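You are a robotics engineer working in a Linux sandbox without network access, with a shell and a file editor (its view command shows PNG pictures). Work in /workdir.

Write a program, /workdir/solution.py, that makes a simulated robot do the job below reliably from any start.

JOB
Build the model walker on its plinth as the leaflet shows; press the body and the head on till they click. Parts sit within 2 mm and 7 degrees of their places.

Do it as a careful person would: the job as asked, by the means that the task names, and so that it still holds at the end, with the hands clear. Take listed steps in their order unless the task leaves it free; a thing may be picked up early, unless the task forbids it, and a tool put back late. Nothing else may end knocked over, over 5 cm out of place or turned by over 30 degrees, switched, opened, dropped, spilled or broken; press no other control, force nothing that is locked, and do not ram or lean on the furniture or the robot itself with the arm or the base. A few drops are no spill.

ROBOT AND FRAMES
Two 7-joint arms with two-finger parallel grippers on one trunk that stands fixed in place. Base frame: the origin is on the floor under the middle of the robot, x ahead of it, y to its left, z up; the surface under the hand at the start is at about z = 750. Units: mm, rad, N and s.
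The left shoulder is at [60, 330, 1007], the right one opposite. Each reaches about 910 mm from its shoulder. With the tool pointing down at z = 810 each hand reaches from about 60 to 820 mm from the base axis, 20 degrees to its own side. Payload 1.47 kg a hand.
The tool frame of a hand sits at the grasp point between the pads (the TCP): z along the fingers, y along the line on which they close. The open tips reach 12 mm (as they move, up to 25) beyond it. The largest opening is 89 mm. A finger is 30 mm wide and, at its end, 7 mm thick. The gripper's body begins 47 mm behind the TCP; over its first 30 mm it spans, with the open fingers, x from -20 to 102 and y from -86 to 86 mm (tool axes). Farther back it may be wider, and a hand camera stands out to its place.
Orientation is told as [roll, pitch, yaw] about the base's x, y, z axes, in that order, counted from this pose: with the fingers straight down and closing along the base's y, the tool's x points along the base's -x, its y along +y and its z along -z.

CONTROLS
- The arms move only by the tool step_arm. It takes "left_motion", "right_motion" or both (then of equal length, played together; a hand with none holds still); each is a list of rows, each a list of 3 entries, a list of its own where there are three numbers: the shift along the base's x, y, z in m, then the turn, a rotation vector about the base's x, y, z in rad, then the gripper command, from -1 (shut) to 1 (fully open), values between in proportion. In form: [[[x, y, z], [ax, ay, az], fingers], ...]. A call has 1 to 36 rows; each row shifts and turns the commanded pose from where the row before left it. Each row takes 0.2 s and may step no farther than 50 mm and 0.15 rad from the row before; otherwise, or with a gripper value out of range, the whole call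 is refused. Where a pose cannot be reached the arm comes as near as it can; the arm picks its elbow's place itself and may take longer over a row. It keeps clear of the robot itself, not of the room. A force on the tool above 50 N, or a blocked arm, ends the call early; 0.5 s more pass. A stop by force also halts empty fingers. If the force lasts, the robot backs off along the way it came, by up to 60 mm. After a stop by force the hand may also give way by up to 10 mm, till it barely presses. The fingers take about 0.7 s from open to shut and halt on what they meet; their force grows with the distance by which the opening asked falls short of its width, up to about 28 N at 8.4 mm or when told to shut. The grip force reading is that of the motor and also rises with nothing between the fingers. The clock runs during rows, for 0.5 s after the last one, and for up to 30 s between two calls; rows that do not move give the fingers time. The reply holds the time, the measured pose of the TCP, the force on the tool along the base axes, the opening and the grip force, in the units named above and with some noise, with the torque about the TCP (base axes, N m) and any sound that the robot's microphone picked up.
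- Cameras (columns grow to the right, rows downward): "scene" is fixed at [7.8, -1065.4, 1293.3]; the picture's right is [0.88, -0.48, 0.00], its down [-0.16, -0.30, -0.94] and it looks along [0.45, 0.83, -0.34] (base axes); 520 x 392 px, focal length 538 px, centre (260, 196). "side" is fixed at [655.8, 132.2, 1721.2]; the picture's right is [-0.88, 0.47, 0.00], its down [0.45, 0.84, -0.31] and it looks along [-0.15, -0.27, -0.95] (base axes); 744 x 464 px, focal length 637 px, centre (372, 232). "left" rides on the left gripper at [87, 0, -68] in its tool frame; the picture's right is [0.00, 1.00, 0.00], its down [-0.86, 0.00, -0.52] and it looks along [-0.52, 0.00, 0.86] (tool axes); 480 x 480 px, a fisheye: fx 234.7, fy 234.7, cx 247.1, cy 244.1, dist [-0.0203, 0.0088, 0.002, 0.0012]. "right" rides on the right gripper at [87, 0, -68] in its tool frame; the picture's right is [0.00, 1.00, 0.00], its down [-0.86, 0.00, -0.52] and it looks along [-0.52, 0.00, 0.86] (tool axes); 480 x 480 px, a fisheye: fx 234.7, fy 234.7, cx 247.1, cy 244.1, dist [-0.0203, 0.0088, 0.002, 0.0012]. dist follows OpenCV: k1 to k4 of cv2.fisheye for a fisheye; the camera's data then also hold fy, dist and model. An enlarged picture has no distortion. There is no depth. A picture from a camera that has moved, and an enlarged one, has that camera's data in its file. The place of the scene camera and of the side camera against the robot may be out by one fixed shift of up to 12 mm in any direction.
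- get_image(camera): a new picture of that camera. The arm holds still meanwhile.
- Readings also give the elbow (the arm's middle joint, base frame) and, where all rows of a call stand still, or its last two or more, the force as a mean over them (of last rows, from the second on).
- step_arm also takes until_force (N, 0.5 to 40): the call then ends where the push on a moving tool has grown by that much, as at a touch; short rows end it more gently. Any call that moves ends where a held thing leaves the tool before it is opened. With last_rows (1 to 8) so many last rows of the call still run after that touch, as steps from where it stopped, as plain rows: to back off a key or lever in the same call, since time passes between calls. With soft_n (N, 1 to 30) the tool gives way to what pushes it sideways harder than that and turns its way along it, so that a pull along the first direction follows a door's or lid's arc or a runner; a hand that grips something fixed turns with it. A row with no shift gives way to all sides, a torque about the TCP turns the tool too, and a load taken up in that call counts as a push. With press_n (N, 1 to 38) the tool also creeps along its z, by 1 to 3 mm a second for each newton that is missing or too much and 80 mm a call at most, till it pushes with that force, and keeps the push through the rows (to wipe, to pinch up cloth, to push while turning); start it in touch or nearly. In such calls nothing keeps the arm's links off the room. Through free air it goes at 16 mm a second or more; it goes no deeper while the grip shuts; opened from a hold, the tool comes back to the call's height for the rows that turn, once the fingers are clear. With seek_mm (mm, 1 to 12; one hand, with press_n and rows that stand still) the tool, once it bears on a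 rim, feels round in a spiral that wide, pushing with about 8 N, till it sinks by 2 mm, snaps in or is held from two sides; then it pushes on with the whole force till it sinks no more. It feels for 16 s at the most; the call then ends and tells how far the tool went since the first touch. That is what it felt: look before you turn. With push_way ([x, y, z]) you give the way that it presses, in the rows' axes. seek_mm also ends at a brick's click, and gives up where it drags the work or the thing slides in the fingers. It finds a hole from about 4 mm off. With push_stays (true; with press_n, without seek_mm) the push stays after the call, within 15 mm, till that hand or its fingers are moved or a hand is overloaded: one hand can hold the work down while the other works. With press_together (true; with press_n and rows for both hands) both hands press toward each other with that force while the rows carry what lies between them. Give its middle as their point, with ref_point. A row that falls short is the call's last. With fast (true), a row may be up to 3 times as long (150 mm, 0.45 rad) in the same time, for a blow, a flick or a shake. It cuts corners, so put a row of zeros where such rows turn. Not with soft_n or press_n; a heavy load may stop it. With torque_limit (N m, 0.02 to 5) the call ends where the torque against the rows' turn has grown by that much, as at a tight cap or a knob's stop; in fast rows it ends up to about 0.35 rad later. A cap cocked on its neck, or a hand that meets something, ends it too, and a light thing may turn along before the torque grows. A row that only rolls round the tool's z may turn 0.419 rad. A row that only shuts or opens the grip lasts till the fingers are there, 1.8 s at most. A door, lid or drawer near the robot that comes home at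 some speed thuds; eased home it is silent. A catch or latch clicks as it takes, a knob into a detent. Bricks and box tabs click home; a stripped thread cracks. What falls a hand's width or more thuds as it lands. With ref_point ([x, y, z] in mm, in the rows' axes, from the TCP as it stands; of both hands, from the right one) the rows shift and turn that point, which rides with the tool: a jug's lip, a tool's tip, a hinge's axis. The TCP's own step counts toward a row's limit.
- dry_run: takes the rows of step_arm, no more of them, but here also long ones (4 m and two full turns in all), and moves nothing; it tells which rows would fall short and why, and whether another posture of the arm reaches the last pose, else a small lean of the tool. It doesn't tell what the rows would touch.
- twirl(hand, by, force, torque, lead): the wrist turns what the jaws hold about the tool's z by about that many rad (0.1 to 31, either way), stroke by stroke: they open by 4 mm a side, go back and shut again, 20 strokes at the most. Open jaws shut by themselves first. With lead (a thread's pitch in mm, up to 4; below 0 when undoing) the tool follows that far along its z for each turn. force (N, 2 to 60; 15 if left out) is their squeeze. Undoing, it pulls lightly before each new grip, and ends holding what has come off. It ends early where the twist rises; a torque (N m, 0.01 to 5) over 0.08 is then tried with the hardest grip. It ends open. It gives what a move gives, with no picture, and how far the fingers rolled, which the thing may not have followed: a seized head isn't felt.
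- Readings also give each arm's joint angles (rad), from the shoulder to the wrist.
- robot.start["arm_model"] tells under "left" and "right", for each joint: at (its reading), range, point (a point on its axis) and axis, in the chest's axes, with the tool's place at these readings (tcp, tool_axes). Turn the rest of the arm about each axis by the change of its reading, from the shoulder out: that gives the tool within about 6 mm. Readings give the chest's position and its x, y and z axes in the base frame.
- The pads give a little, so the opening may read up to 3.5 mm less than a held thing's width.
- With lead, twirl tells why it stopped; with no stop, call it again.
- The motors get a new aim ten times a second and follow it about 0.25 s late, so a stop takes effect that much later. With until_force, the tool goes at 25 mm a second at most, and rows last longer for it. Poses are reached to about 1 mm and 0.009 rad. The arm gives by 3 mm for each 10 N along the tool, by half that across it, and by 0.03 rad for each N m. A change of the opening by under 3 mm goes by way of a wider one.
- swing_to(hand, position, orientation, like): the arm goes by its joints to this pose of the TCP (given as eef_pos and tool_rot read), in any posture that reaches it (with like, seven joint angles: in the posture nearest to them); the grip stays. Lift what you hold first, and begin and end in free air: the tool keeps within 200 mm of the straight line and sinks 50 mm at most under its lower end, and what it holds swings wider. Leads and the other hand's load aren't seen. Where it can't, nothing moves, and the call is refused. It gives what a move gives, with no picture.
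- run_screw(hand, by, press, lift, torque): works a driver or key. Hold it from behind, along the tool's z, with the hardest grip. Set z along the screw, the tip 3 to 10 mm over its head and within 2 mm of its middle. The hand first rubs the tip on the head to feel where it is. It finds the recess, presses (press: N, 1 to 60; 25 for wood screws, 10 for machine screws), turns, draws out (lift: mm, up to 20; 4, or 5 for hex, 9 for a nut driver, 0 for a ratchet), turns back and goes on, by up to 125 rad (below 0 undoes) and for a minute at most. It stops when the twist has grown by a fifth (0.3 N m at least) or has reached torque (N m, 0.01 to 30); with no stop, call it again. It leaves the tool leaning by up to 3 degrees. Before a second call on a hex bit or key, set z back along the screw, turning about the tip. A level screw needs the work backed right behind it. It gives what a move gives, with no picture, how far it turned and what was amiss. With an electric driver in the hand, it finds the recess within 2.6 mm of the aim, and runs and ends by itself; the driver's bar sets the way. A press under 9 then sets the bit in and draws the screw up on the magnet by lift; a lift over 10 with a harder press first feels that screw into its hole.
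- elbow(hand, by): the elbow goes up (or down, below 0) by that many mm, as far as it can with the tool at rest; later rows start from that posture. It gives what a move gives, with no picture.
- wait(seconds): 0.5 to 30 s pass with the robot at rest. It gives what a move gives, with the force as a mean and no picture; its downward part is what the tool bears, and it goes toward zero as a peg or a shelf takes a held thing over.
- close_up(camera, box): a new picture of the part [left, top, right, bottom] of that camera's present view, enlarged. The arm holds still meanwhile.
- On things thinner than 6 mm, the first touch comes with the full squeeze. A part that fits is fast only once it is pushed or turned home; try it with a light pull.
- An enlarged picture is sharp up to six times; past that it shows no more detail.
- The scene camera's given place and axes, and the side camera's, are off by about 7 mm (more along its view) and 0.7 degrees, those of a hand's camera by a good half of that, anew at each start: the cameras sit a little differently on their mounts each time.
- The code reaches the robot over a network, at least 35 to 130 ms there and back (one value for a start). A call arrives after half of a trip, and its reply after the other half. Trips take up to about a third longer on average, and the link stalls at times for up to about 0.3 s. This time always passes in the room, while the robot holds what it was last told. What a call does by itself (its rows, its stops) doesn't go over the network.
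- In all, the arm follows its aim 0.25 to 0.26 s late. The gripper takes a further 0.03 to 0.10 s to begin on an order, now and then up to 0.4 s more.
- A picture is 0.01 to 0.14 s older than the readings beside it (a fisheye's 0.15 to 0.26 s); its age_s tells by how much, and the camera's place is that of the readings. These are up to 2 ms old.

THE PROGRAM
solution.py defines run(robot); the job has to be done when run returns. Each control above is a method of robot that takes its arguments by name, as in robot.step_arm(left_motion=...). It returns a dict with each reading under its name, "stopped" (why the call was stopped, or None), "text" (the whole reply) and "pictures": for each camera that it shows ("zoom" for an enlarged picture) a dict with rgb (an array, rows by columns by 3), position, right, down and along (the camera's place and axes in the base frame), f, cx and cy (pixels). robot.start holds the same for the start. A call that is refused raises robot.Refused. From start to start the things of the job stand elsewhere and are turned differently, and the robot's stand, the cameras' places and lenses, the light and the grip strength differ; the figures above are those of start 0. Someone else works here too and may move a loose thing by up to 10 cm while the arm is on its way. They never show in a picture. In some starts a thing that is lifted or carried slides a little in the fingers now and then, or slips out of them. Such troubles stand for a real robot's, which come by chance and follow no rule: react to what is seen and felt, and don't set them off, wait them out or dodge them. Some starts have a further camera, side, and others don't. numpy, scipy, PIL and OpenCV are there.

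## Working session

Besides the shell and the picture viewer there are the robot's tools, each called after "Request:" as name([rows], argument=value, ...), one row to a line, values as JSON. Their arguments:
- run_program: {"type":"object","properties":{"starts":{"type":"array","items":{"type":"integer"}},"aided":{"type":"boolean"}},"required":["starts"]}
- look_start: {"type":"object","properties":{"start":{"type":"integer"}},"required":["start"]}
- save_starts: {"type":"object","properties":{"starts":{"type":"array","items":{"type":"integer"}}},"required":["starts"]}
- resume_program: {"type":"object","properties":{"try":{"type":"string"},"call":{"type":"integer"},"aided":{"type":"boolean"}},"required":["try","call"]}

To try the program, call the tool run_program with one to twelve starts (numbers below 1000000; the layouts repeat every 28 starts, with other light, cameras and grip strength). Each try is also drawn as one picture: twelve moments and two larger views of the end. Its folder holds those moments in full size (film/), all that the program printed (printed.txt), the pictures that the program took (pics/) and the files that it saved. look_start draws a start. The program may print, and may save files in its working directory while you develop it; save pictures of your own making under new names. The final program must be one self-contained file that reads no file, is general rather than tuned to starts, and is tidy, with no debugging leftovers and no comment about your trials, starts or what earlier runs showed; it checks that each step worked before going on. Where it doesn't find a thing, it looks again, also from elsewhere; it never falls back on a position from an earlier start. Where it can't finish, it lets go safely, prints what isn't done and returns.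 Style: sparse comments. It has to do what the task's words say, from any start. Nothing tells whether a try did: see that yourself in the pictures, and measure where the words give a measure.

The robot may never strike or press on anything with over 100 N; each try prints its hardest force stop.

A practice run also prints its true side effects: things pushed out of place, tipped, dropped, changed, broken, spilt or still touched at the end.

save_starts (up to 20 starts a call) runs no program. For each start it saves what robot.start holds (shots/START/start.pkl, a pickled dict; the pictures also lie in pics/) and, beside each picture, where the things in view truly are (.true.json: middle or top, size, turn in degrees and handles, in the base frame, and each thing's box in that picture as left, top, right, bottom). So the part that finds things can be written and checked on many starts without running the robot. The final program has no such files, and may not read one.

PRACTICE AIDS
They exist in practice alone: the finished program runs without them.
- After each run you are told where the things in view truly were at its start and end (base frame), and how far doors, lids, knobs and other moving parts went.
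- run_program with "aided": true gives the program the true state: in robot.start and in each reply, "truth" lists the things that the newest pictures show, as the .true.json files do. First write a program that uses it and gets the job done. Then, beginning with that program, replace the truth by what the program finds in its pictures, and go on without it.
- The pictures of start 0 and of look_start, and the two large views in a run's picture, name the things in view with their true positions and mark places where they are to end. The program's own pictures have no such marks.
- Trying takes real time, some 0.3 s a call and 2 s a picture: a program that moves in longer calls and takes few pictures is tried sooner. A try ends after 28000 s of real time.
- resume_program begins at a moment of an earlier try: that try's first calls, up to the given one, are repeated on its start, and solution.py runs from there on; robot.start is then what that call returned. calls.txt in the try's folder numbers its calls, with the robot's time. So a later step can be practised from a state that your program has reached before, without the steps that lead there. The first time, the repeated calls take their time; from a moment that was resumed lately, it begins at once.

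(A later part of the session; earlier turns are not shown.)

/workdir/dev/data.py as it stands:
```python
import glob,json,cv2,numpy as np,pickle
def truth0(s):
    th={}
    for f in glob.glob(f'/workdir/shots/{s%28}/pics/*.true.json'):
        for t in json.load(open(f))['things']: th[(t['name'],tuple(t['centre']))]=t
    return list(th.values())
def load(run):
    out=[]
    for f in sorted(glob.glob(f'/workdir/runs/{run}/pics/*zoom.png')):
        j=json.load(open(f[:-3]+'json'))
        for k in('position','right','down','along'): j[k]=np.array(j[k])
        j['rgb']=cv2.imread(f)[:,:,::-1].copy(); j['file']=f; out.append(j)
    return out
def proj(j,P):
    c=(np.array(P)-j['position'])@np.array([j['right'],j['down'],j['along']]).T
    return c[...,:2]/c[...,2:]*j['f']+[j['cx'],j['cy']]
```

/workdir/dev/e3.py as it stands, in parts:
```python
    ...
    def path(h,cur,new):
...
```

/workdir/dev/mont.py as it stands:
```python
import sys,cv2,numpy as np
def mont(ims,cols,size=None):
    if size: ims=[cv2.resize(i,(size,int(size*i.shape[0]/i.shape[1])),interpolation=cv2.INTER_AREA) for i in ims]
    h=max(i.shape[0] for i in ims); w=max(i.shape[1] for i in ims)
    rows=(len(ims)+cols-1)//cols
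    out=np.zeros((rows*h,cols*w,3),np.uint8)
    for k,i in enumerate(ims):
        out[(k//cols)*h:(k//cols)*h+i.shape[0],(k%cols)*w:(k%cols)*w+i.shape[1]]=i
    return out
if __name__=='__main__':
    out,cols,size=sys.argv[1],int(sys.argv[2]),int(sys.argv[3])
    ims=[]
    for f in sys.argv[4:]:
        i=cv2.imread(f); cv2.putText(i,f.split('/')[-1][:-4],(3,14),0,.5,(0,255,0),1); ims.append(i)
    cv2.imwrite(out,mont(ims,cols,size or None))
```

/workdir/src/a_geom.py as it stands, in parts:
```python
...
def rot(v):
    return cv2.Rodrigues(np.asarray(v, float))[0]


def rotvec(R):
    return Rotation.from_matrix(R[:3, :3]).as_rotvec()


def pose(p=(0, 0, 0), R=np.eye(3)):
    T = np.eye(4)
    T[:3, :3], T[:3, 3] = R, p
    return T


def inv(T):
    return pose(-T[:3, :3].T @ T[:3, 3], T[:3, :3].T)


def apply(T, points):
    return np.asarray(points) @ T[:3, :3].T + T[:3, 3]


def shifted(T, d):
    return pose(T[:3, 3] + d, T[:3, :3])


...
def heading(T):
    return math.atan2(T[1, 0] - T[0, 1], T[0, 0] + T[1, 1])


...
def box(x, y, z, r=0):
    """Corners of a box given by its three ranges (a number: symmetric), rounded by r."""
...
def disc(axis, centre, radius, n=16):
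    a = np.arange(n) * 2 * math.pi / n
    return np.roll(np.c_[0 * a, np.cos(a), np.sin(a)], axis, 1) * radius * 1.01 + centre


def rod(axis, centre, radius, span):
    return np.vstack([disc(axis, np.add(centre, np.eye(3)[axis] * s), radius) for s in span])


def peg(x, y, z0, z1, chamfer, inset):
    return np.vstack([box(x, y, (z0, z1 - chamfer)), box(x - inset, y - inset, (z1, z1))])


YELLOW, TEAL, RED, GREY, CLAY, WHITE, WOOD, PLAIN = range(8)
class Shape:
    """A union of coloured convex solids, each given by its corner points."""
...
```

```bash
cd /workdir/dev; python3 -c "
import pickle
s=pickle.load(open('state.pkl','rb'))
print(type(s), len(s))
OBS,POS,CAL,PAR=s if not isinstance(s,dict) else (s['OBS'],s['POS'],s['CAL'],s['PAR'])
for k,v in PAR.items(): print(k,{a:round(float(b),1) for a,b in v.items()})
print(type(OBS),len(OBS)); o=OBS[0]; print({k:(v if k not in('rgb','fl') else 0) for k,v in o.items()} if isinstance(o,dict) else o)
print(CAL)
"; cat ba.py | head -60; cat ../runs/009_start12/printed.txt | head -30; cat e4.py
```

```text
<class 'tuple'> 4
plinth {'hx': 58.0, 'hy': 42.0, 'h': 18.0, 'r': 1.0, 'cx': 55.1, 'cy': 39.1, 'ch': 18.1, 'sx': 5.0, 'sy': 8.0, 'sz': 28.1, 'sc': 2.0, 'si': 1.5, 'sp': 15.0, 'so': 0.0, 'tx0': 36.1, 'tx1': 52.0, 'ty0': 14.1, 'ty1': 30.0, 'tz': 32.2, 'tr': 0.9, 'rx0': -52.1, 'rx1': -38.1, 'ry0': 18.1, 'ry1': 32.1, 'rz': 28.2, 'lx': 28.1, 'lz0': 4.1, 'lz1': 14.5}
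leg {'fx': 11.5, 'fy0': -13.9, 'fy1': 15.9, 'fz': 13.8, 'tx': 11.5, 'tz': 13.4, 'tx1': 11.6, 'ty': -26.2, 'tz1': 4.0, 'sx': 8.5, 'sy0': -10.0, 'sy1': 9.0, 'sz': 36.1, 'sr': 1.3, 'px': 5.4, 'py': -10.7, 'pz0': 18.3, 'pz1': 33.9, 'ky': -1.2, 'kz': 38.9, 'kr': 6.5, 'kx': 10.0, 'uz0': 42.2, 'ux': 7.0, 'uy0': -8.0, 'uy1': 8.0, 'uz': 58.3, 'ur': 0.9, 'rx': 7.4, 'ry0': -8.7, 'ry1': 8.4, 'rz': 51.9, 'rs': 3.0, 'rt': 0.3, 'gx': 4.5, 'gz': 67.4, 'gc': 2.0, 'gi': 1.5}
hip {'hx': 24.5, 'hy': 13.0, 'h': 17.8, 'dr': 12.1, 'dz': 21.1, 'gx': 6.0, 'gz': 31.1, 'gc': 2.0, 'gi': 1.5, 'px': 8.1, 'py': -17.1, 'pzm': 10.0, 'pz1': 17.0, 'px0': 3.7, 'pz0': 0.1}
body {'hx': 25.0, 'hy': 17.0, 'h': 42.0, 'dr': 9.0, 'dz': 44.2, 'dy': -1.0, 'gx': 4.5, 'gz': 52.3, 'gc': 2.0, 'gi': 1.5, 'cx0': 23.2, 'cz0': 9.9, 'cz1': 41.2, 'cx1': 18.1, 'cy': -24.1, 'cz2': 18.0, 'cz3': 35.2, 'tx': 7.1, 'ty0': 20.8, 'ty1': 23.8, 'tz0': 8.0, 'tz1': 34.2, 'tc': 3.0, 'ti': 2.0, 'tj': 0.8, 'tk': 0.8, 'wx': 1.6, 'oy': -0.9, 'ow': 4.2, 'oz': 30.5, 'oh': 4.3, 'lx': 22.1, 'lz0': 2.5, 'lz1': 8.1}
engine {'hx': 17.0, 'hy': 10.5, 'h': 34.1, 'px': 9.0, 'py': 2.5, 'pr': 3.9, 'cz0': 44.7, 'cz1': 47.2, 'cr': 4.8, 'sx': 3.4, 'sz': 29.0, 'vx': 12.0, 'vy': 10.9, 'vz': 8.3, 'vs': 5.0, 'vt': 1.3}
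claw {'sx': 8.9, 'sy': 12.0, 'sz0': 28.6, 'sz1': 50.5, 'sr': 1.7, 'ux': 5.7, 'uy0': -5.7, 'uy1': 5.8, 'fx': 9.0, 'fy0': -20.1, 'fy1': 11.0, 'fz': 15.3, 'fr': 1.3, 'gx': 4.0, 'gw': 4.0, 'gl': 20.1, 'gc': 1.9, 'gi': 1.5, 'gy': -0.0, 'gz': 39.6, 'ly': 10.1, 'lz0': 40.7, 'lz1': 46.7, 'cx0': 3.0, 'cx1': 9.0, 'cym': -29.2, 'cz0': 1.3, 'cz1': 13.4, 'cx2': 3.0, 'cy': -37.2, 'cz2': 1.3, 'cz3': 13.4}
drill {'sx': 9.0, 'sy': 12.0, 'sz0': 28.7, 'sz1': 50.6, 'sr': 1.7, 'ux': 5.6, 'uy0': -5.8, 'uy1': 5.8, 'fx': 9.0, 'fy0': -20.2, 'fy1': 11.1, 'fz': 15.4, 'fr': 1.5, 'gx': 4.0, 'gw': 4.0, 'gl': 20.1, 'gc': 1.9, 'gi': 1.5, 'gy': 0.0, 'gz': 39.7, 'ly': 10.1, 'lz0': 40.7, 'lz1': 46.4, 'dz': 7.4, 'dr': 8.1, 'dy': -40.3}
head {'hx': 11.9, 'hy': 11.4, 'h': 16.2, 'mx': 12.1, 'my1': 11.6, 'tx': 8.1, 'ty0': -8.0, 'ty1': 8.1, 'tz': 21.3, 'vx': 9.9, 'vy': -12.2, 'vz0': 7.4, 'vz1': 12.7, 'wx': 8.4, 'wy': -12.8, 'wz0': 8.9, 'wz1': 12.4}
<class 'list'> 108
{'j': {'position': array([256.9,  45.1, 878. ]), 'right': array([9.0e-04, 1.0e+00, 6.2e-03]), 'down': array([ 0.3966, -0.0062,  0.9179]), 'along': array([ 0.9179,  0.0017, -0.3966]), 'f': 777.8, 'cx': 236.3, 'cy': 240.0, 'age_s': 0.203, 'rgb': array([[[147, 144, 111],
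        [147, 143, 110],
        [149, 145, 112],
        ...,
        [203, 199, 158],
        [203, 199, 157],
        [204, 200, 159]],

       [[146, 143, 110],
        [147, 144, 110],
        [149, 146, 112],
        ...,
        [205, 200, 158],
        [204, 200, 158],
        [203, 198, 156]],

       [[147, 144, 110],
        [147, 144, 110],
        [147, 145, 111],
        ...,
        [205, 201, 157],
        [203, 198, 155],
        [206, 202, 159]],

       ...,

       [[128, 132, 118],
        [128, 132, 118],
        [129, 133, 119],
        ...,
        [220, 244, 244],
        [220, 243, 244],
        [220, 244, 243]],

       [[128, 133, 118],
        [129, 134, 119],
        [128, 133, 118],
        ...,
        [220, 243, 244],
        [219, 242, 243],
        [221, 243, 244]],

       [[129, 135, 120],
        [128, 134, 119],
        [128, 134, 118],
        ...,
        [220, 243, 243],
        [221, 244, 245],
        [219, 241, 242]]], shape=(480, 480, 3), dtype=uint8), 'file': '/workdir/runs/007_start17/pics/007_zoom.png', 'fs': np.float64(1.011024640340427), 'dx': np.float64(-7.730658360911558e-08), 'dy': np.float64(-5.2120393222854126e-08)}, 'i': 0, 'cam': (17, 'right'), 'obj': (17, (494.0, 47.0, 775.0)), 'k': 'plinth', 'res': np.float64(0.18366196006536484), 'dv': array([ 2.98421193e-01,  6.22754494e-02, -2.36046365e-02, -6.98743755e-05,
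        8.48517041e-04,  1.65781117e-04])}
{(17, 'right'): array([[ 9.99999660e-01,  5.36548883e-04,  6.26206148e-04,
        -4.73411599e-01],
       [-5.40438346e-04,  9.99980462e-01,  6.22760168e-03,
        -8.21380143e-01],
       [-6.22852500e-04, -6.22793799e-03,  9.99980412e-01,
        -4.71664435e+00],
       [ 0.00000000e+00,  0.00000000e+00,  0.00000000e+00,
         1.00000000e+00]]), (17, 'left'): array([[ 9.99972153e-01,  7.45013256e-03, -4.34729798e-04,
         1.97559611e+00],
       [-7.45150963e-03,  9.99966933e-01, -3.25699670e-03,
         3.30575932e-01],
       [ 4.10450365e-04,  3.26014540e-03,  9.99994601e-01,
        -9.27928530e+00],
       [ 0.00000000e+00,  0.00000000e+00,  0.00000000e+00,
         1.00000000e+00]]), (12, 'right'): array([[ 9.99969261e-01,  1.48332555e-03,  7.69908623e-03,
         1.27901143e+00],
       [-1.44103038e-03,  9.99983858e-01, -5.49617440e-03,
        -5.92071656e+00],
       [-7.70711456e-03,  5.48491084e-03,  9.99955257e-01,
         2.28036646e-01],
       [ 0.00000000e+00,  0.00000000e+00,  0.00000000e+00,
         1.00000000e+00]]), (12, 'left'): array([[ 9.99960464e-01, -8.79037262e-03,  1.34159985e-03,
        -4.66053930e+00],
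       [ 8.80373255e-03,  9.99908195e-01, -1.03002902e-02,
        -1.83571670e+00],
       [-1.25093329e-03,  1.03116940e-02,  9.99946051e-01,
        -6.32320519e+00],
       [ 0.00000000e+00,  0.00000000e+00,  0.00000000e+00,
         1.00000000e+00]])}
exec(open('/workdir/dev/fitdev.py').read()); exec(open('/workdir/dev/models.py').read())
PAR0=PAR
OBS,POS,CAL,PARS=pickle.load(open('/workdir/dev/state.pkl','rb'))
if 'reset' not in sys.argv:
    PAR={k:{n:PARS[k].get(n,v) for n,v in PAR0[k].items()} for k in PAR0}
for a in sys.argv:
    if '=' in a:
        kn,v=a.split('='); k,n=kn.split('.'); PAR[k][n]=float(v)
FIX=globals().get('FIXED',{})
for k in FIX: PAR[k].update(FIX[k])
def corners(k,par): return np.vstack([v for _,v in globals()[k](type('P',(),par))])
def iterate(K,fitpar,use=None):
    SH={k:mk(globals()[k],v) for k,v in PAR.items()}
    idx={};n=0
    for c in CAL: idx[c]=n;n+=9
    for o in POS: idx[o]=n;n+=6
    DV={}
    for k in PAR:
        idx[k]=n;n+=len(PAR[k]); V=SH[k].corners
        DV[k]=np.array([(corners(k,dict(PAR[k],**{p:v+.01}))-V)/.01*(fitpar and p not in FIX.get(k,{})) for p,v in PAR[k].items()])
    H=np.zeros((n,n));g=np.zeros(n);st={}
    for o in OBS:
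        if use and o['k'] not in use: continue
        j=o['j'];k=o['k'];sh=SH[k];T=POS[o['obj']];C=step6(camT(j)@CAL[o['cam']],o.setdefault('dv',np.zeros(6)))
        ex=EX.setdefault(o['cam'],np.zeros(3)); j['fs'],j['dx'],j['dy']=1+ex[0],ex[1],ex[2]
        i,out,sil=visible(sh,inv(T)@C); P=sh.edges[i,:3]; W=apply(T,P); uv=project(j,C,W)
        t=unit(project(j,C,apply(T,P+.1*sh.edges[i,3:6]))-uv); nn=np.c_[-t[:,1],t[:,0]]
        nn*=np.sign(((project(j,C,apply(T,P+.1*out))-uv)*nn).sum(1))[:,None]
        d,w=measure(j,uv,nn,K); c=apply(inv(C),W)
        G=np.c_[nn,-(nn*c[:,:2]).sum(1)/c[:,2]]*j['f']/c[:,2:]
        Gp=G@(inv(C)@T)[:3,:3]
        A,B,F=bary(sh,i); dP=DV[k][:,A]*(1-F)[:,None]+DV[k][:,B]*F[:,None]
        J=np.c_[-G,-np.cross(c,G),(nn*c[:,:2]/c[:,2:]).sum(1)*j['f'],nn,Gp,np.cross(P,Gp),(dP*Gp).sum(2).T]
        cols=np.r_[idx[o['cam']]+np.arange(9),idx[o['obj']]+np.arange(6),idx[k]+np.arange(len(PAR[k]))]
        ww=w/(1+(d/max(K/5,.6))**2)
        Hj=J.T@(J*ww[:,None]); gj=J.T@(ww*d)
        Jv=J[:,:6]; lam=np.r_[[1/.15**2]*3,[1/.0005**2]*3]*3
        Hv=Jv.T@(Jv*ww[:,None])+np.diag(lam); Bv=Jv.T@(J*ww[:,None]); gv=Jv.T@(ww*d)-lam*o['dv']
        Hj-=Bv.T@np.linalg.solve(Hv,Bv); gj-=Bv.T@np.linalg.solve(Hv,gv); o['schur']=(Hv,Bv,gv,cols)
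        H[np.ix_(cols,cols)]+=Hj; g[cols]+=gj
        o['res']=np.median(abs(d[w>.3])) if (w>.3).any() else 9; st.setdefault(k,[]).append(o['res'])
    D=np.ones(n)*3.
    for c in CAL:
        D[idx[c]+3:idx[c]+6]=1e3; D[idx[c]+6]=1e4 if 'fs' in sys.argv else 1e14; D[idx[c]+7:idx[c]+9]=1e9
    for o in POS:
        a=idx[o]; T=POS[o]; e=T[:3,:3].T@np.cross(T[:3,2],Z); H[a+3,a+3]+=1e9;H[a+4,a+4]+=1e9; g[a+3:a+5]+=1e9*e[:2]
    for k in PAR:
        a=idx[k]; m=len(PAR[k]); H[a+np.arange(m),a+np.arange(m)]+=2; g[a:a+m]+=2*np.array([PAR0[k][p]-v for p,v in PAR[k].items()])*fitpar
    x=np.linalg.solve(H+np.diag(D),g)
    for o in OBS:
        Hv,Bv,gv,cols=o.pop('schur'); o['dv']=o['dv']+np.linalg.solve(Hv,gv-Bv@x[cols])
    for c in CAL: CAL[c]=step6(CAL[c],x[idx[c]:idx[c]+6]); EX[c]=EX.get(c,np.zeros(3))+x[idx[c]+6:idx[c]+9]
    for o in POS: POS[o]=step6(POS[o],x[idx[o]:idx[o]+6])
    for k in PAR:
        for m,p in enumerate(PAR[k]): PAR[k][p]+=np.clip(x[idx[k]+m],-.7,.7)*(p not in FIX.get(k,{}))
    print(K,{k:float(round(np.median(v),2)) for k,v in st.items()},flush=True)
    return SH
EX={}
for a in sys.argv[1].split(','):
    SH=iterate(int(a.rstrip('p')),a.endswith('p'))
swing right [ 0.1 -0.4  0.2] None [0.642, 0.166, -0.192, 1.89, 0.035, 1.089, -1.131] 2.3
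swing left [ 0.2 -0.2 -0. ] None [0.185, 0.012, -0.15, 2.08, 1.077, 1.272, 1.14] 7.1
go right [ 520 -100  950] err [ 0.  -0.4  0.3] [ 0.001  0.    -0.004] None [0.5, -0.3, 0.0] 88.7
go right [ 520 -100  950] err [ 0.  -0.4 -0.2] [ 0.    -0.004  0.006] None [-0.1, -0.2, 0.2] 88.7
grip 89 88.7 0.0
grip 70 70.2 0.1
grip 50 50.1 0.1
grip 35 34.7 0.0
grip 20 20.0 0.1
grip 0 0.0 18.8
go right [ 520 -100  950] err [-0.2 -0.4 -0.2] [-0.005 -0.002  0.004] None [0.2, -0.4, 0.8] 0.0
swing left [-0.7  0.  -0.2] None [-0.59, -0.649, 0.253, 2.353, 0.161, 1.426, 1.162] 27.8
swing right [-0.2 -0.5 -0.2] None [1.702, 0.656, -1.351, 1.826, 0.681, 1.236, 2.766] 31.1
grip 54 54.4 0.1
go right [494.5 -27.7 858. ] err [-0.9 -0.  -0.4] [-0.002 -0.001 -0.002] None [-0.6, 0.0, 0.4] 54.2
go right [494.5 -27.7 828. ] err [ 1.4  0.5 -0.6] [-0.002 -0.001 -0.002] None [0.6, 0.0, -0.1] 54.5
grip 0 16.0 21.7
go right [494.5 -27.7 930. ] err [-1.   0.7  1.1] [ 0.006 -0.002 -0.001] None [0.0, 0.6, -0.4] 16.0
swing right [-0.1 -0.3 -0.5] None [2.667, -0.161, -2.585, 2.306, 1.576, 1.456, -0.876] 42.0
swing left [ 0.5 -0.1  0.2] None [0.278, -0.136, -0.187, 2.194, 1.087, 1.244, 1.19] 43.8
swing left [-0.2 -0.1  0.4] None [0.332, -0.014, -0.066, 1.819, 0.618, 1.236, 1.656] 45.3
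swing left [ 0.8 -0.4  0.7] None [-0.309, -0.625, 0.054, 2.354, 0.035, 1.407, 1.302] 47.6
swing right [ 0.6 -0.  -0.3] None [1.723, 1.087, -1.655, 1.773, 1.079, 1.555, 2.548] 52.3
go right [494.5 -27.7 843. ] err [-0.9  1.4  0.7] [ 0.003 -0.002 -0.002] None [-0.2, 0.3, -0.2] 16.0
go right [494.5 -27.7 828.5] err [ 0.3 -0.9  0.1] [ 0.003 -0.002 -0.002] None [0.6, -0.7, -0.3] 16.0
grip 54 53.9 0.0
go right [494.5 -27.7 930. ] err [-0.3  0.4  0.5] [0.002 0.001 0.   ] None [0.8, 0.2, 0.3] 53.9
swing right [ 0.2  0.2 -0.1] None [1.11, 0.789, -1.108, 1.445, 0.709, 1.344, -0.929] 61.4
grip 63 63.2 0.1
go right [ 626 -116  817] err [-0.6 -0.2 -1.4] [0.003 0.    0.   ] None [0.3, -1.2, 0.2] 63.2
def run(robot):
    x=X(robot)
    def Rof(yaw,pit=0): return rv([0,0,yaw])@rv([0,-pit,0])@R0
    def swing(h,p,R):
        x.last=robot.swing_to(hand=h,position=list(map(float,p)),orientation=list(Rot.from_matrix(R@R0).as_euler('xyz')))
        print('swing',h,np.round(x.pose(h)[0]-p,1),x.last['stopped'],x.last[h+'_joint angles'],x.last['t'])
    def look(h,target,yaw,pit,D):
        R=Rof(yaw,pit); swing(h,np.array(target)-D*(R@CAM_R)[:,2]-R@CAM_P,R)
    def grip(h,w):
        x.grip[h]=w/44.5-1; x.last=robot.step_arm(**{h+'_motion':[[[0,0,0],[0,0,0],x.grip[h]]]}); print('grip',w,x.last[h+'_opening'],x.last[h+'_grip_force'])
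    def Z(h,t,s,tag):
        z=x.zoom(h,t,s,tag); o='left' if h=='right' else 'right'; z['other']=x.pose(o); z['oo']=x.last[o+'_opening']; x.save()
    # gripper geometry
    swing('right',[520,-100,950],Rof(-np.pi/2))
    look('left',[520,-100,990],-np.pi/2+2*np.pi,1.0,330)
    Z('left',[520,-100,1030],330,'g_cam_side')
    for k,yaw in enumerate((-np.pi,-1.5*np.pi)):
        x.go('right',[520,-100,950],Rof(yaw+.01)); Z('left',[520,-100,1030],330,'g')
    for w in (89,70,50,35,20,0):
        grip('right',w); Z('left',[520,-100,970],150,'w')
    x.go('right',[520,-100,950],Rof(-np.pi)); Z('left',[520,-100,970],150,'w')
    r=robot.wait(seconds=2); x.last=r; Z('left',[520,-100,970],150,'w')
    swing('left',[350,400,1050],Rof(1.5*np.pi))
    parts=[('right','leg',497,-32,30,True,40,45),('right','hip',626,-116,141,False,49,4),('right','body',557,-142,-90,False,50,15),('right','head',493.9,-107.8,104.2,False,24,4),('left','engine',520.8,275.6,112.5,False,34,12)]
    for h,name,px,py,yaw,alongy,w,tipz in parts:
        o='left' if h=='right' else 'right'; sg=1 if h=='right' else -1
        if name=='engine': swing('right',[350,-400,1050],Rof(-1.5*np.pi))
        if name=='leg': px,py=px-5*np.sin(np.radians(30)),py+5*np.cos(np.radians(30))
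        yaw=np.radians(yaw+(0 if alongy else 90)); 
        R=Rof(yaw); zg=759+tipz+24
        swing(h,[px,py,930],R); grip(h,w+14)
        x.go(h,[px,py,zg+30],R); x.go(h,[px,py,zg],R,step=15); grip(h,0)
        x.go(h,[px,py,930],R)
        Z(h,np.array([px,py,930-24-tipz+20]),90,name+'_inhand')
        Rs=rv([sg*np.pi/2,0,0])@Rof(-np.pi/2*sg*2)
        swing(h,[480,-60*sg,1020],Rs); c=np.array([480,(-60+24+tipz)*sg,1020])
        look(o,c,1.5*np.pi*sg,1.03,200); Z(o,c,65,name+'_under')
        look(o,c+[40,0,0],1.5*np.pi*sg+.0,0.6,200); Z(o,c,65,name+'_under2')
        swing(o,[350,400*sg,1050],Rof(1.5*np.pi*sg))
        swing(h,[px,py,930],R); x.go(h,[px,py,zg+15],R); x.go(h,[px,py,zg+.5],R,step=10); grip(h,w+14); x.go(h,[px,py,930],R)
```

```bash
cd /workdir; cat > src/b_parts.py <<'EOF'


# ---------------------------------------------------------------- the parts
# Each part's origin is the middle of its underside; its front faces -y.

def socket(x, y, at=(0, 0, 0)):
    return PLAIN, box(x, y, (-.05, 1)) + at


def arm_solids(side):
    return [(TEAL, box(9, 12, (28.6, 50.6), 1.7)),
            (GREY, box(5.7, 5.8, (14, 30))),
            (YELLOW, box(9, (-20.1, 11), (0, 15.4), 1.4)),
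            (GREY, peg(4, 4, 8.5, 20.1, 2, 1.5)[:, ::-1] * (side, 1, 1) + (0, 0, 39.6)),
            (PLAIN, box((-side * 9.3, -side * 8), 10.1, (40.7, 46.6)))]


SHAPES = dict(
    plinth=Shape([(GREY, box(58, 42, (0, 18), 1)),
                  (CLAY, box(55, 39, (17, 18.1))),
                  *[(GREY, peg(5, 8, 17.5, 28.1, 2, 1.5) + (x, 0, 0)) for x in (-15, 15)],
                  (TEAL, box((36, 52), (14, 30), (17, 32.2), .9)),
                  (RED, box((-52, -38), (18, 32), (17, 28.2), .9)),
                  (PLAIN, box(28, (-42.3, -41), (4.1, 14.5)))], 2.5),
    leg=Shape([(YELLOW, box(11.5, (-14, 16), (0, 13.8))),
               (GREY, np.vstack([box(11.5, (-14, -14), (0, 13.5)), box(11.5, (-26.2, -26.2), (0, 4))])),
               (YELLOW, box(8.5, (-10, 9), (13, 36.1), 1.3)),
               (TEAL, box(5.4, (-10.7, -9), (18.3, 33.9))),
               (GREY, rod(0, (0, -1.1, 39), 6.45, (-10, 10))),
               (GREY, box(7, 8.1, (42.2, 58.3), .9)),
               (GREY, peg(4.5, 4.5, 58, 67.4, 2, 1.5)),
               socket(5.2, 8.2)]),
    hip=Shape([(GREY, box(24.5, 13, (0, 17.9))),
               (GREY, rod(2, (0, 0, 0), 12.1, (17.5, 21.05))),
               (GREY, peg(6, 6, 20.5, 31.1, 2, 1.5)),
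               (RED, np.vstack([box(8, (-17, -12.5), (10, 17)), box(3.7, (-17, -12.5), (.1, .1))])),
               socket(4.7, 4.7, (-15, 0, 0)), socket(4.7, 4.7, (15, 0, 0))]),
    body=Shape([(YELLOW, box(25, 17, (0, 42))),
                (GREY, rod(2, (0, -1, 0), 9, (41.5, 44.2))),
                (GREY, peg(4.5, 4.5, 44, 52.3, 2, 1.5) + (0, -1, 0)),
                (TEAL, np.vstack([box(23.1, (-17, -17), (10, 41.2)), box(18.1, (-24.1, -24.1), (18, 35.2))])),
                (GREY, np.vstack([box(7, (20.8, 23.8), (8, 31.2)), box(5, (21.6, 23), (34.2, 34.2))])),
                (GREY, box(1.8, (16.5, 21.3), (8, 34.2))),
                (PLAIN, box(25.05, (-5.2, 3.2), (26.3, 34.7))),
                (PLAIN, box(22, (-17.3, -16), (2.5, 8.1))),
                socket(6.1, 6.1, (0, -1, 0))]),
    engine=Shape([(RED, box(17, 10.5, (0, 34.1))),
                  *[(GREY, rod(2, (x, 2.5, 0), r, span)) for x in (-9, 9)
                    for r, span in ((3.9, (33.5, 44.7)), (4.76, (44.7, 47.2)))],
                  (PLAIN, box(3.3, (-10.55, -7.7), (-.05, 28.5))),
                  (PLAIN, box(7.35, (-7.7, -4.1), (-.05, 1))),
                  *[(GREY, box(12, (9.5, 10.9), (z - 1.3, z + 1.3))) for z in (8.3, 13.3, 18.3, 23.3)]]),
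    claw=Shape(arm_solids(1) + [
        (GREY, np.vstack([box((3 * s, 9 * s), (-19.5, -29.2), (1.3, 13.4)),
                          box((3 * s, 3.1 * s), (-37.2, -37.2), (1.3, 13.4))])) for s in (-1, 1)]),
    drill=Shape(arm_solids(-1) + [
        (GREY, np.vstack([disc(1, (0, -20.1, 7.4), 8.1), disc(1, (0, -40.3, 7.4), .4)]))]),
    head=Shape([(YELLOW, box(11.9, 11.4, (0, 16.2))),
                (YELLOW, np.vstack([box(12.1, 11.6, (16.2, 16.2)), box(8, 8, (21.3, 21.3))])),
                (GREY, box(9.9, (-12.2, -10), (7.4, 13.6))),
                (TEAL, box(8.45, (-12.8, -10), (8.9, 12.4))),
                socket(4.6, 4.6, (0, -.5, 0))], 1))
EOF
cat > dev/m1.py <<'EOF'
# mechanical test with truth poses
import sys; sys.path.insert(0,'/workdir/dev')
from data import truth0
NAME={'display plinth':'plinth','walker leg':'leg','walker hip block':'hip','walker body':'body','engine pack':'engine','claw arm':'claw','drill arm':'drill','walker head':'head'}
DOWN=np.diag([-1.,1,-1])
class H:
    def __init__(s,r,h): s.r=r; s.h=h; s.last=r.start; s.g=1.; s.cmd=s.meas()
    def meas(s): return pose(s.last[s.h+'_eef_pos'],Rotation.from_euler('xyz',s.last[s.h+'_tool_rot']).as_matrix()@DOWN)
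    def swing(s,T):
        s.last=s.r.swing_to(hand=s.h,position=T[:3,3].tolist(),orientation=Rotation.from_matrix(T[:3,:3]@DOWN).as_euler('xyz').tolist()); s.cmd=T
    def line(s,T,step=20,still=2,tag=None,**k):
        d=T[:3,3]-s.cmd[:3,3]; w=rotvec(T[:3,:3]@s.cmd[:3,:3].T); n=int(max(1,np.ceil(np.linalg.norm(d)/step),np.ceil(np.linalg.norm(w)/.14)))
        s.last=s.r.step_arm(**{s.h+'_motion':[[(d/n/1000).tolist(),(w/n).tolist(),s.g]]*n+[[[0,0,0],[0,0,0],s.g]]*still},**k)
        s.cmd=s.meas() if s.last['stopped'] else T
        if tag: print(tag,np.round(s.meas()[:3,3]-T[:3,3],1),s.last['stopped'],s.last[s.h+'_wrist_force'],s.last[s.h+'_opening'],[l for l in s.last['text'].split('\n') if 'sound' in l.lower() or 'click' in l.lower()])
    def grip(s,w):
        s.g=w/44.5-1; s.last=s.r.step_arm(**{s.h+'_motion':[[[0,0,0],[0,0,0],s.g]]})
def tposes(st):
    out={}
    for t in truth0(st):
        n=NAME.get(t['name'])
        if n:
            R=rot(Z*np.radians(t['yaw'])); c=np.array(t['centre']); p=c-R@SHAPES[n].centre; p[2]=t['foot_top_z'][0]
            out.setdefault(n,[]).append(pose(p,R))
    return out
def ext(w): return -30.5+math.sqrt(55**2-(w/2-9.5)**2)
def tr(robot,names):
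    r=robot.get_image(camera='scene')
    for t in r['truth'] if isinstance(r['truth'],list) else r['truth']['things']:
        if NAME.get(t['name']) in names: print('   T',t['name'],t['centre'],t['yaw'],t['tilt'],t['foot_top_z'])
def run(robot):
    P=tposes(17); pl=P['plinth'][0]
    A={h:H(robot,h) for h in('left','right')}
    PARK={'left':pose([300,480,1050],rot(Z*1.)@DOWN),'right':pose([300,-480,1050],rot(Z*-1.)@DOWN)}
    for h in A: A[h].swing(PARK[h])
    body=np.array([0,1,97.35])
    # name, index, place in plinth, closing axis, width, tip point in part, approach, travel
    J=[('leg',0,(-15,0,18),1,16,(0,0,44),-Z,12),('leg',1,(15,0,18),1,16,(0,0,44),-Z,12),('hip',0,(0,0,76.3),0,49,(0,0,4),-Z,12),
       ('body',0,body,0,50,(0,0,18),-Z,12),('engine',0,body+(0,28.2,6),0,34,(0,6,16),-Z,32),('claw',0,body+(-34,-1,-9.1),1,24,(-8,0,32),X,14),
       ('drill',0,body+(34,-1,-9.1),1,24,(8,0,32),-X,14),('head',0,body+(0,-.5,44.2),0,24,(0,0,4),-Z,11)]
    for name,i,place,ax,w,tip,way,travel in J[:globals().get('NJ',8)]:
        T=P[name][i]; h='left' if T[1,3]>0 else 'right'; a=A[h]
        G=pose(np.array(tip)+Z*ext(w),(rot(Z*np.pi/2) if ax==0 else np.eye(3))@DOWN)
        if name in('claw','drill'):
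            G[:3,:3]=rot(Z*(0 if name=='claw' else np.pi))@DOWN
        elif name=='engine': G[:3,:3]=rot(Z*-np.pi/2)@DOWN
        W=T@G; hi=lambda T:pose([T[0,3],T[1,3],1000],T[:3,:3])
        a.swing(hi(W)); a.grip(w+16); a.line(shifted(W,Z*30),40); a.line(W,10); a.grip(0); print(name,h,a.last[h+'_opening'])
        a.line(hi(W),40,0)
        E=pl@pose(place)@G; d=pl[:3,:3]@way
        a.swing(hi(shifted(E,-d*travel))); a.line(shifted(E,-d*travel+Z*15),40); a.line(shifted(E,-d*travel),10,tag=' pre')
        for F in ((4,8,14,22,30) if way[2] else (2,4,8)):
            a.line(shifted(E,d*(4+F*.3)),2,0,until_force=F); r=a.last
            print('  F',F,'depth',np.round(pl[:3,:3].T@(a.meas()[:3,3]-E[:3,3]),1),np.round(pl[:3,:3].T@r[h+'_wrist_force'],1),r['stopped'],[l for l in r['text'].split('\n') if 'sound' in l.lower() or 'click' in l.lower()])
            if name=='body' and F==4: print(r['text'])
            if not way[2]: tr(robot,['plinth',name])
            f=-np.dot(r[h+'_wrist_force'],d)
            if abs(f)>20: break
        a.grip(w+10); a.line(hi(a.cmd),30,0); a.swing(PARK[h]); tr(robot,['plinth',name])
EOF
cat src/a_geom.py src/b_parts.py dev/m1.py > solution.py; python3 -c "
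import time; t=time.time(); exec(open('solution.py').read()); print(time.time()-t)
for k,v in tposes(17).items(): print(k,[(np.round(T[:3,3]),round(np.degrees(heading(T)))) for T in v])"
```

```text
0.4950840473175049
plinth [(array([494.,  47., 759.]), -45)]
leg [(array([ 376., -118.,  750.]), 14), (array([346., 217., 750.]), 114)]
hip [(array([615.,  42., 759.]), -79)]
engine [(array([659., 225., 759.]), 170)]
claw [(array([569., 359., 750.]), -36)]
drill [(array([ 441., -228.,  750.]), 64)]
body [(array([ 611., -164.,  759.]), -30)]
head [(array([679., 177., 759.]), 94)]
```

Request:
run_program(starts=[17], aided=true)

```text
start 17: the program ran to its end; ended at 253 s after 148 calls; force stops 0; side effects: none; picture: runs/011_start17/film.png
truly, at the start (base frame, mm): display plinth middle [494.0, 47.0, 775.0], turned -45.0 degrees; walker leg middle [377.0, -123.0, 783.0], turned 14.0 degrees; walker leg middle [351.0, 219.0, 783.0], turned 114.0 degrees; walker hip block middle [613.0, 42.0, 774.0], turned -79.0 degrees; engine pack middle [659.0, 225.0, 782.0], turned 170.0 degrees; claw arm middle [566.0, 346.0, 775.0], turned -36.0 degrees; drill arm middle [451.0, -239.0, 775.0], turned 64.0 degrees; walker body middle [611.0, -164.0, 785.0], turned -30.0 degrees; walker head middle [680.0, 177.0, 769.0], turned 94.0 degrees; cream project board middle [605.0, 50.0, 754.0], turned -90.0 degrees
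truly, at the end (base frame, mm): display plinth middle [495.0, 47.0, 775.0], turned -45.0 degrees; walker leg middle [481.0, 54.0, 810.0], turned -45.0 degrees; walker leg middle [502.0, 32.0, 810.0], turned -45.0 degrees; walker hip block middle [494.0, 45.0, 850.0], turned -45.0 degrees; engine pack middle [516.0, 67.0, 886.0], turned -45.0 degrees; claw arm middle [371.0, 333.0, 761.0], turned -72.0 degrees; drill arm middle [507.0, 14.0, 871.0], turned -45.0 degrees; walker body middle [496.0, 47.0, 882.0], turned -45.0 degrees; walker head middle [496.0, 47.0, 911.0], turned -45.0 degrees
ommanded pose now lies on the row's line, as far along as the tool got []
  F 22 depth [2.1 1.9 2. ] [-4.7  2.1 19.6] None []
  F 30 depth [2.5 2.5 1.7] [-4.6  2.6 21.8] None []
   T display plinth [495.0, 47.0, 775.0] -45.0 0 [759.0, 791.0]
   T engine pack [517.0, 66.0, 885.0] -46.0 1 [862.0, 909.0]
claw left 23.9
 pre [2.3 3.4 6.7] None [1.4, -0.4, 0.4] 0.1 []
  F 2 depth [3.5 4.1 5.8] [-0.2  0.6 -0.5] None []
   T display plinth [495.0, 47.0, 775.0] -45.0 0 [759.0, 791.0]
   T claw arm [371.0, 333.0, 761.0] -72.0 74 [739.0, 782.0]
  F 4 depth [4.2 4.2 5.6] [-0.2 -0.1  0.7] None []
   T display plinth [495.0, 47.0, 775.0] -45.0 0 [759.0, 791.0]
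   T claw arm [371.0, 333.0, 761.0] -72.0 74 [739.0, 782.0]
  F 8 depth [5.4 3.7 5.6] [-0.8  0.4  0.6] None []
   T display plinth [495.0, 47.0, 775.0] -45.0 0 [759.0, 791.0]
   T claw arm [371.0, 333.0, 761.0] -72.0 74 [739.0, 782.0]
   T display plinth [495.0, 47.0, 775.0] -45.0 0 [759.0, 791.0]
   T claw arm [371.0, 333.0, 761.0] -72.0 74 [739.0, 782.0]
drill right 24.1
 pre [0.1 0.9 0.2] None [0.2, 0.5, -0.8] 24.1 []
  F 2 depth [-4.   0.2 -0.5] [ 1.3  0.9 -0.4] None []
   T display plinth [495.0, 47.0, 775.0] -45.0 0 [759.0, 791.0]
   T drill arm [503.0, 19.0, 872.0] -45.0 0 [847.0, 898.0]
  F 4 depth [-4.7  0.1 -0.4] [1.2 1.1 0.6] None []
   T display plinth [495.0, 47.0, 775.0] -45.0 0 [759.0, 791.0]
   T drill arm [502.0, 20.0, 873.0] -45.0 0 [847.0, 898.0]
  F 8 depth [-5.3 -0.1 -0.1] [ 1.5 -0.1  0.6] None []
   T display plinth [495.0, 47.0, 775.0] -45.0 0 [759.0, 791.0]
   T drill arm [502.0, 20.0, 873.0] -45.0 0 [847.0, 898.0]
   T display plinth [495.0, 47.0, 775.0] -45.0 0 [759.0, 791.0]
   T drill arm [508.0, 16.0, 871.0] -44.0 6 [844.0, 898.0]
head left 23.9
 pre [-0.3 -0.1 -0.7] None [0.0, 0.1, -0.7] 23.9 []
  F 4 depth [ 0.5 -0.   6.2] [ 0.5  0.1 -0.2] stopped in row 6 (left hand): the force on the tool changed by as much as was asked; the commanded pose now lies on the row's line, as far along as the tool got []
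  F 8 depth [0.8 0.6 3.3] [-0.5  0.1 -1.7] stopped in row 6 (left hand): the force on the tool changed by as much as was asked; the commanded pose now lies on the row's line, as far along as the tool got []
  F 14 depth [ 0.8 -0.2  0.5] [-1.9  1.2 10.8] None []
  F 22 depth [1.7 0.2 0.6] [-3.1 -0.1 14.5] None []
  F 30 depth [1.8 0.2 0.5] [-3.7 -0.6 18.8] None []
   T display plinth [495.0, 47.0, 775.0] -45.0 0 [759.0, 791.0]
   T walker head [496.0, 47.0, 911.0] -45.0 0 [900.0, 921.0]
```

```bash
cd /workdir; cut -c1-230 runs/011_start17/printed.txt | sed 's/the force on the tool changed by as much as was asked.*tool got/UF/' | head -90
```

```text
leg right 16.1
 pre [-0.3  0.7 -1.3] None [0.2, 0.2, -0.6] 16.1 []
  F 4 depth [-0.6 -0.   9.9] [ 0.7 -0.8  0.5] stopped in row 4 (right hand): UF []
  F 8 depth [-0.3  0.8 10. ] [0.3 0.3 1.8] stopped in row 5 (right hand): UF []
  F 14 depth [ 0.9  0.2 -0.2] [ 1.2 -0.8  1.1] stopped in row 10 (right hand): UF []
  F 22 depth [ 0.7  0.6 -0.3] [ 2.3 -7.  16.4] None []
  F 30 depth [ 0.9  0.8 -0.5] [ 1.7 -8.2 20.6] None []
   T display plinth [494.0, 47.0, 775.0] -45.0 0 [759.0, 791.0]
   T walker leg [480.0, 55.0, 810.0] -45.0 0 [777.0, 844.0]
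   T walker leg [351.0, 219.0, 783.0] 114.0 0 [750.0, 817.0]
leg left 16.1
 pre [ 0.5 -0.8 -0.5] None [-1.0, 0.2, 0.2] 16.1 []
  F 4 depth [0.3 0.3 0.9] [0.5 0.5 0.6] stopped in row 8 (left hand): UF []
  F 8 depth [0.2 0.2 0.8] [-0.6 -0.6  0.6] stopped in row 4 (left hand): UF []
  F 14 depth [0.1 0.1 0.8] [-0.4 -0.9  0.9] stopped in row 5 (left hand): UF []
  F 22 depth [0.5 0.5 0.7] [-4.3 -3.2 19. ] None []
  F 30 depth [0.6 0.6 0.7] [-4.3 -3.6 23.8] None []
   T display plinth [494.0, 47.0, 775.0] -45.0 0 [759.0, 791.0]
   T walker leg [480.0, 55.0, 810.0] -45.0 0 [777.0, 844.0]
   T walker leg [501.0, 33.0, 810.0] -45.0 0 [777.0, 844.0]
hip left 48.9
 pre [-1.   0.5 -0.7] None [1.0, 0.5, -0.8] 48.9 []
  F 4 depth [-0.1  0.3  6.8] [-0.1  0.   0.6] stopped in row 5 (left hand): UF []
  F 8 depth [-0.1  0.3  6.8] [ 0.7 -0.   0.2] stopped in row 4 (left hand): UF []
  F 14 depth [0.4 0.2 6.8] [0.6 0.1 0.2] stopped in row 6 (left hand): UF []
  F 22 depth [2.3 0.6 7.2] [-0.8 -0.1  1.9] stopped in row 8 (left hand): UF []
  F 30 depth [3.5 1.2 5.3] [-8.  -0.2 29.4] None []
   T display plinth [495.0, 47.0, 775.0] -45.0 0 [759.0, 791.0]
   T walker hip block [493.0, 46.0, 850.0] -45.0 0 [835.0, 866.0]
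body right 49.9
 pre [-1.6 -0.3  0.2] None [0.5, -0.4, -0.7] 49.9 []
  F 4 depth [0.3 0.3 0.2] [-0.1 -0.2  0.4] stopped in row 9 (right hand): UF []
t: 119.9
left_eef_pos: [300.6, 479.6, 1049.9]
left_tool_rot: [0.002, 0.0, 1.004]
left_wrist_force: [-0.5, -0.2, 0.0]
left_wrist_torque: [0.0, -0.01, 0.02]
left_opening: 59.1
left_grip_force: 0.0
left_joint angles: [0.089, -0.771, -0.442, 2.375, -0.305, 1.494, -2.351]
left_elbow: [-109.7, 369.0, 1250.7]
right_eef_pos: [495.2, 47.8, 896.8]
right_tool_rot: [0.002, 0.002, 0.782]
right_wrist_force: [-0.2, -0.1, 0.4]
right_wrist_torque: [-0.03, -0.06, 0.01]
right_opening: 49.9
right_grip_force: 28.0
right_joint angles: [1.662, 0.984, -1.393, 1.623, 0.984, 1.396, 2.506]
right_elbow: [85.9, -77.3, 1160.9]
right joints allow a turn about the tool's z of: [0.524, -6.109]
chest position: [-0.1, -0.0, 1007.0]
chest axes: [[1.0, 0.0, 0.0], [0.0, 1.0, 0.0], [0.0, 0.0, 1.0]]
heard: snap
stopped in row 9 (right hand): UF
  F 8 depth [ 0.1 -0.   0.2] [ 0.3 -0.   0. ] stopped in row 4 (right hand): UF []
  F 14 depth [0.3 0.5 0.1] [-0.6 -2.8 14.3] None []
  F 22 depth [0.4 0.5 0.1] [-1.2 -2.6 16.1] None []
  F 30 depth [ 0.8  1.4 -0. ] [-1.6 -4.6 21. ] None []
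   T display plinth [495.0, 47.0, 775.0] -45.0 0 [759.0, 791.0]
   T walker body [496.0, 48.0, 882.0] -45.0 0 [856.0, 908.0]
engine left 34.0
 pre [ 1.   0.4 -0.4] None [-0.7, 0.5, -0.7] 34.0 []
  F 4 depth [0.1 1.1 2.7] [0.6 0.1 0.5] stopped in row 17 (left hand): UF []
  F 8 depth [0.4 1.8 2.2] [-0.2 -0.5  1.1] stopped in row 5 (left hand): UF []
  F 14 depth [0.6 0.5 2.6] [-0.7  0.   0.3] stopped in row 6 (left hand): UF []
  F 22 depth [2.1 1.9 2. ] [-4.7  2.1 19.6] None []
  F 30 depth [2.5 2.5 1.7] [-4.6  2.6 21.8] None []
   T display plinth [495.0, 47.0, 775.0] -45.0 0 [759.0, 791.0]
   T engine pack [517.0, 66.0, 885.0] -46.0 1 [862.0, 909.0]
claw left 23.9
 pre [2.3 3.4 6.7] None [1.4, -0.4, 0.4] 0.1 []
  F 2 depth [3.5 4.1 5.8] [-0.2  0.6 -0.5] None []
   T display plinth [495.0, 47.0, 775.0] -45.0 0 [759.0, 791.0]
   T claw arm [371.0, 333.0, 761.0] -72.0 74 [739.0, 782.0]
  F 4 depth [4.2 4.2 5.6] [-0.2 -0.1  0.7] None []
   T display plinth [495.0, 47.0, 775.0] -45.0 0 [759.0, 791.0]
   T claw arm [371.0, 333.0, 761.0] -72.0 74 [739.0, 782.0]
  F 8 depth [5.4 3.7 5.6] [-0.8  0.4  0.6] None []
   T display plinth [495.0, 47.0, 775.0] -45.0 0 [759.0, 791.0]
   T claw arm [371.0, 333.0, 761.0] -72.0 74 [739.0, 782.0]
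   T display plinth [495.0, 47.0, 775.0] -45.0 0 [759.0, 791.0]
   T claw arm [371.0, 333.0, 761.0] -72.0 74 [739.0, 782.0]
drill right 24.1
 pre [0.1 0.9 0.2] None [0.2, 0.5, -0.8] 24.1 []
  F 2 depth [-4.   0.2 -0.5] [ 1.3  0.9 -0.4] None []
   T display plinth [495.0, 47.0, 775.0] -45.0 0 [759.0, 791.0]
   T drill arm [503.0, 19.0, 872.0] -45.0 0 [847.0, 898.0]
  F 4 depth [-4.7  0.1 -0.4] [1.2 1.1 0.6] None []
   T display plinth [495.0, 47.0, 775.0] -45.0 0 [759.0, 791.0]
   T drill arm [502.0, 20.0, 873.0] -45.0 0 [847.0, 898.0]
```

View /workdir/runs/011_start17/film.png

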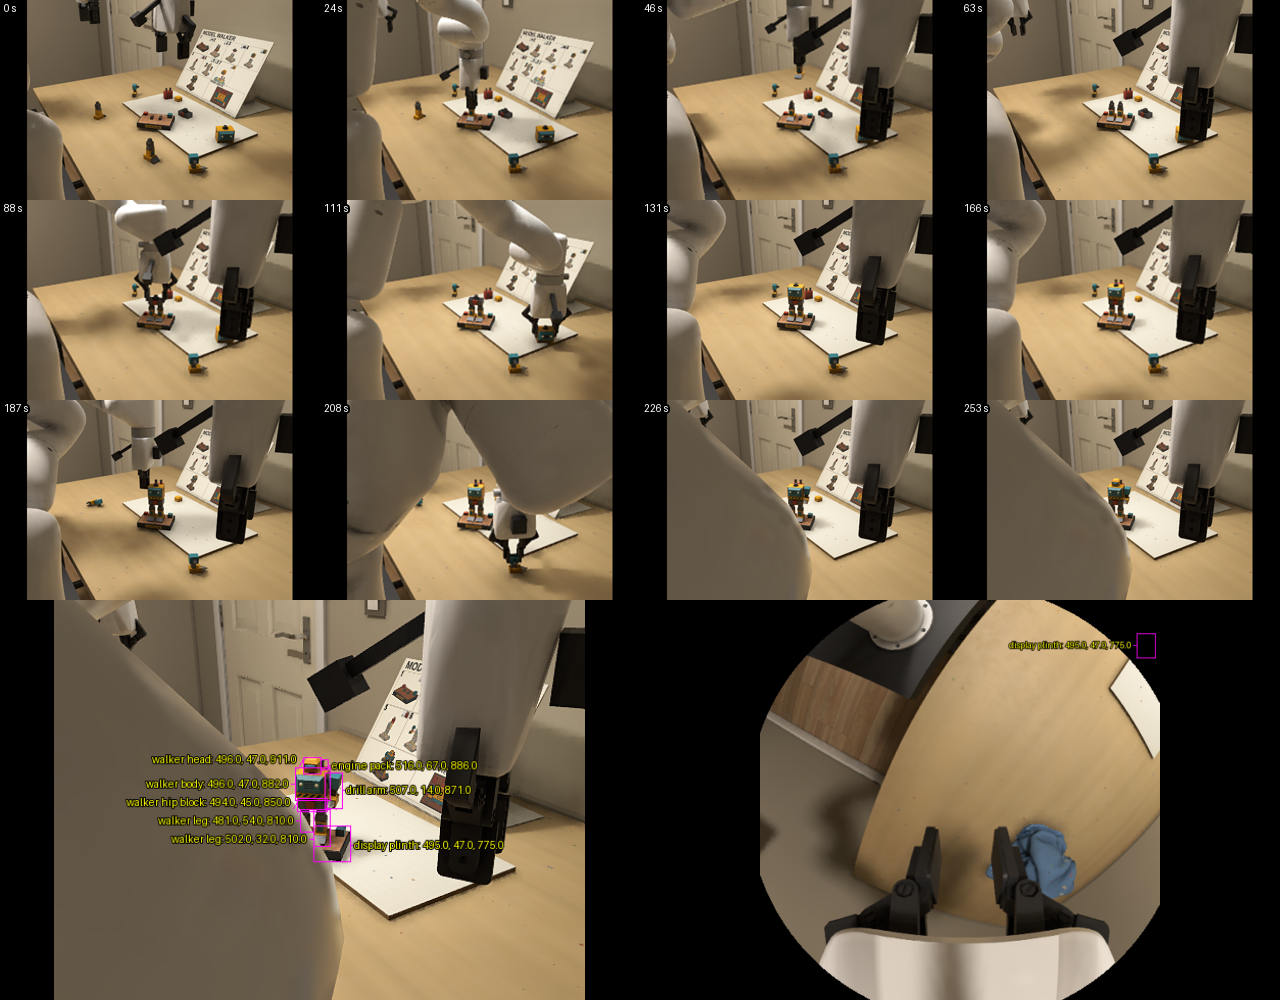

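```bash
cd /workdir; sed -n '88,125p' runs/011_start17/calls.txt | cut -c1-200; ls runs/011_start17 runs/011_start17/film; python3 dev/mont.py /tmp/m.png 3 0 $(ls runs/011_start17/pics/*scene.png | tail -6)
```

```text
88 159.0 s step_arm
89 160.5 s step_arm
90 161.8 s step_arm
91 166.0 s swing_to
92 166.1 s get_image
93 171.5 s swing_to
94 172.5 s step_arm
95 174.4 s step_arm
96 176.0 s step_arm
97 177.1 s step_arm
98 178.7 s step_arm
99 181.7 s swing_to
100 183.2 s step_arm
101 184.6 s step_arm
102 187.2 s step_arm
103 187.2 s get_image
104 188.0 s step_arm
105 188.0 s get_image
106 188.8 s step_arm
107 188.8 s get_image
108 189.8 s step_arm
109 191.2 s step_arm
110 197.0 s swing_to
111 197.0 s get_image
112 201.9 s swing_to
113 203.2 s step_arm
114 205.2 s step_arm
115 206.8 s step_arm
116 207.7 s step_arm
117 209.3 s step_arm
118 211.9 s swing_to
119 213.5 s step_arm
120 214.8 s step_arm
121 217.4 s step_arm
122 217.4 s get_image
123 218.2 s step_arm
124 218.3 s get_image
125 219.0 s step_arm
runs/011_start17:
calls.txt
film
film.png
pics
printed.txt
solution.py

runs/011_start17/film:
00_0s.png
01_24s.png
02_46s.png
03_63s.png
04_88s.png
05_111s.png
06_131s.png
07_166s.png
08_187s.png
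09_208s.png
10_226s.png
11_253s.png
```

```bash
cd /workdir; python3 - <<'EOF'
s=open('dev/m1.py').read()
s=s[:s.index('def run(robot)')]
open('dev/mlib.py','w').write(s)
EOF
cat > dev/m2.py <<'EOF'
def rel(robot,pl,names,pic=True):
    r=robot.get_image(camera='scene'); o=[]
    for t in r['truth'] if isinstance(r['truth'],list) else r['truth']['things']:
        if NAME.get(t['name']) in names: o.append('%s %s y%d t%d'%(NAME[t['name']],np.round(apply(inv(pl),t['centre']),1),t['yaw'],t['tilt']))
    return ' | '.join(o)
def run(robot):
    P=tposes(17); pl=shifted(P['plinth'][0],[.7,0,0])
    A={h:H(robot,h) for h in('left','right')}
    body=np.array([0,1,97.35])
    print('nominal drill',body+(34,-1,-9.1)+SHAPES['drill'].centre,'body',body+SHAPES['body'].centre)
    print(rel(robot,pl,['plinth','body','hip','engine']))
    a=A['right']; b=A['left']; h='right'; w=24
    T=P['drill'][0]; G=pose(np.array((8,0,32))+Z*ext(w),rot(Z*np.pi)@DOWN)
    W=T@G; hi=lambda T:pose([T[0,3],T[1,3],1000],T[:3,:3])
    a.swing(hi(W)); a.grip(w+16); a.line(shifted(W,Z*30),40); a.line(W,10); a.grip(0); a.line(hi(W),40,0)
    E=pl@pose(body+(34,-1,-9.1))@G; d=-pl[:3,0]
    a.swing(hi(shifted(E,-d*14))); a.line(shifted(E,-d*14+Z*15),40); a.line(shifted(E,-d*14),10,tag=' pre')
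    for s in (-14,-11,-9,-7,-5,-3,-1,1,3,6):
        a.line(shifted(E,d*s),2,4); r=a.last
        print(s,np.round(pl[:3,:3].T@(a.meas()[:3,3]-E[:3,3]),1),np.round(pl[:3,:3].T@r[h+'_wrist_force'],1),r.get('heard'),rel(robot,pl,['plinth','body','drill']))
    print([k for k in r])
    a.line(shifted(E,d*0),2,4)
    print(rel(robot,pl,['plinth','body','drill']))
    a.grip(34); print('open',a.last.get('heard'),rel(robot,pl,['plinth','body','drill']))
    a.line(hi(a.cmd),30,0); print('up',rel(robot,pl,['plinth','body','drill']))
    a.swing(pose([300,-480,1050],rot(Z*-1.)@DOWN))
    c=apply(pl,body+(0,0,20))
    CAM_P=np.array([87.3,0,-68.]); AL=np.array([-.5163,0,.8564])
    for yaw in (np.radians(45),):
        R=rot(Z*yaw)@rot(-Y*.9)@DOWN; a.swing(pose(c-240*R@AL-R@CAM_P,R))
        robot.close_up(camera='right',box=[247-70,244-70,247+70,244+70])
EOF
cat src/a_geom.py src/b_parts.py dev/mlib.py dev/m2.py > solution.py
```

```text
(no output)
```

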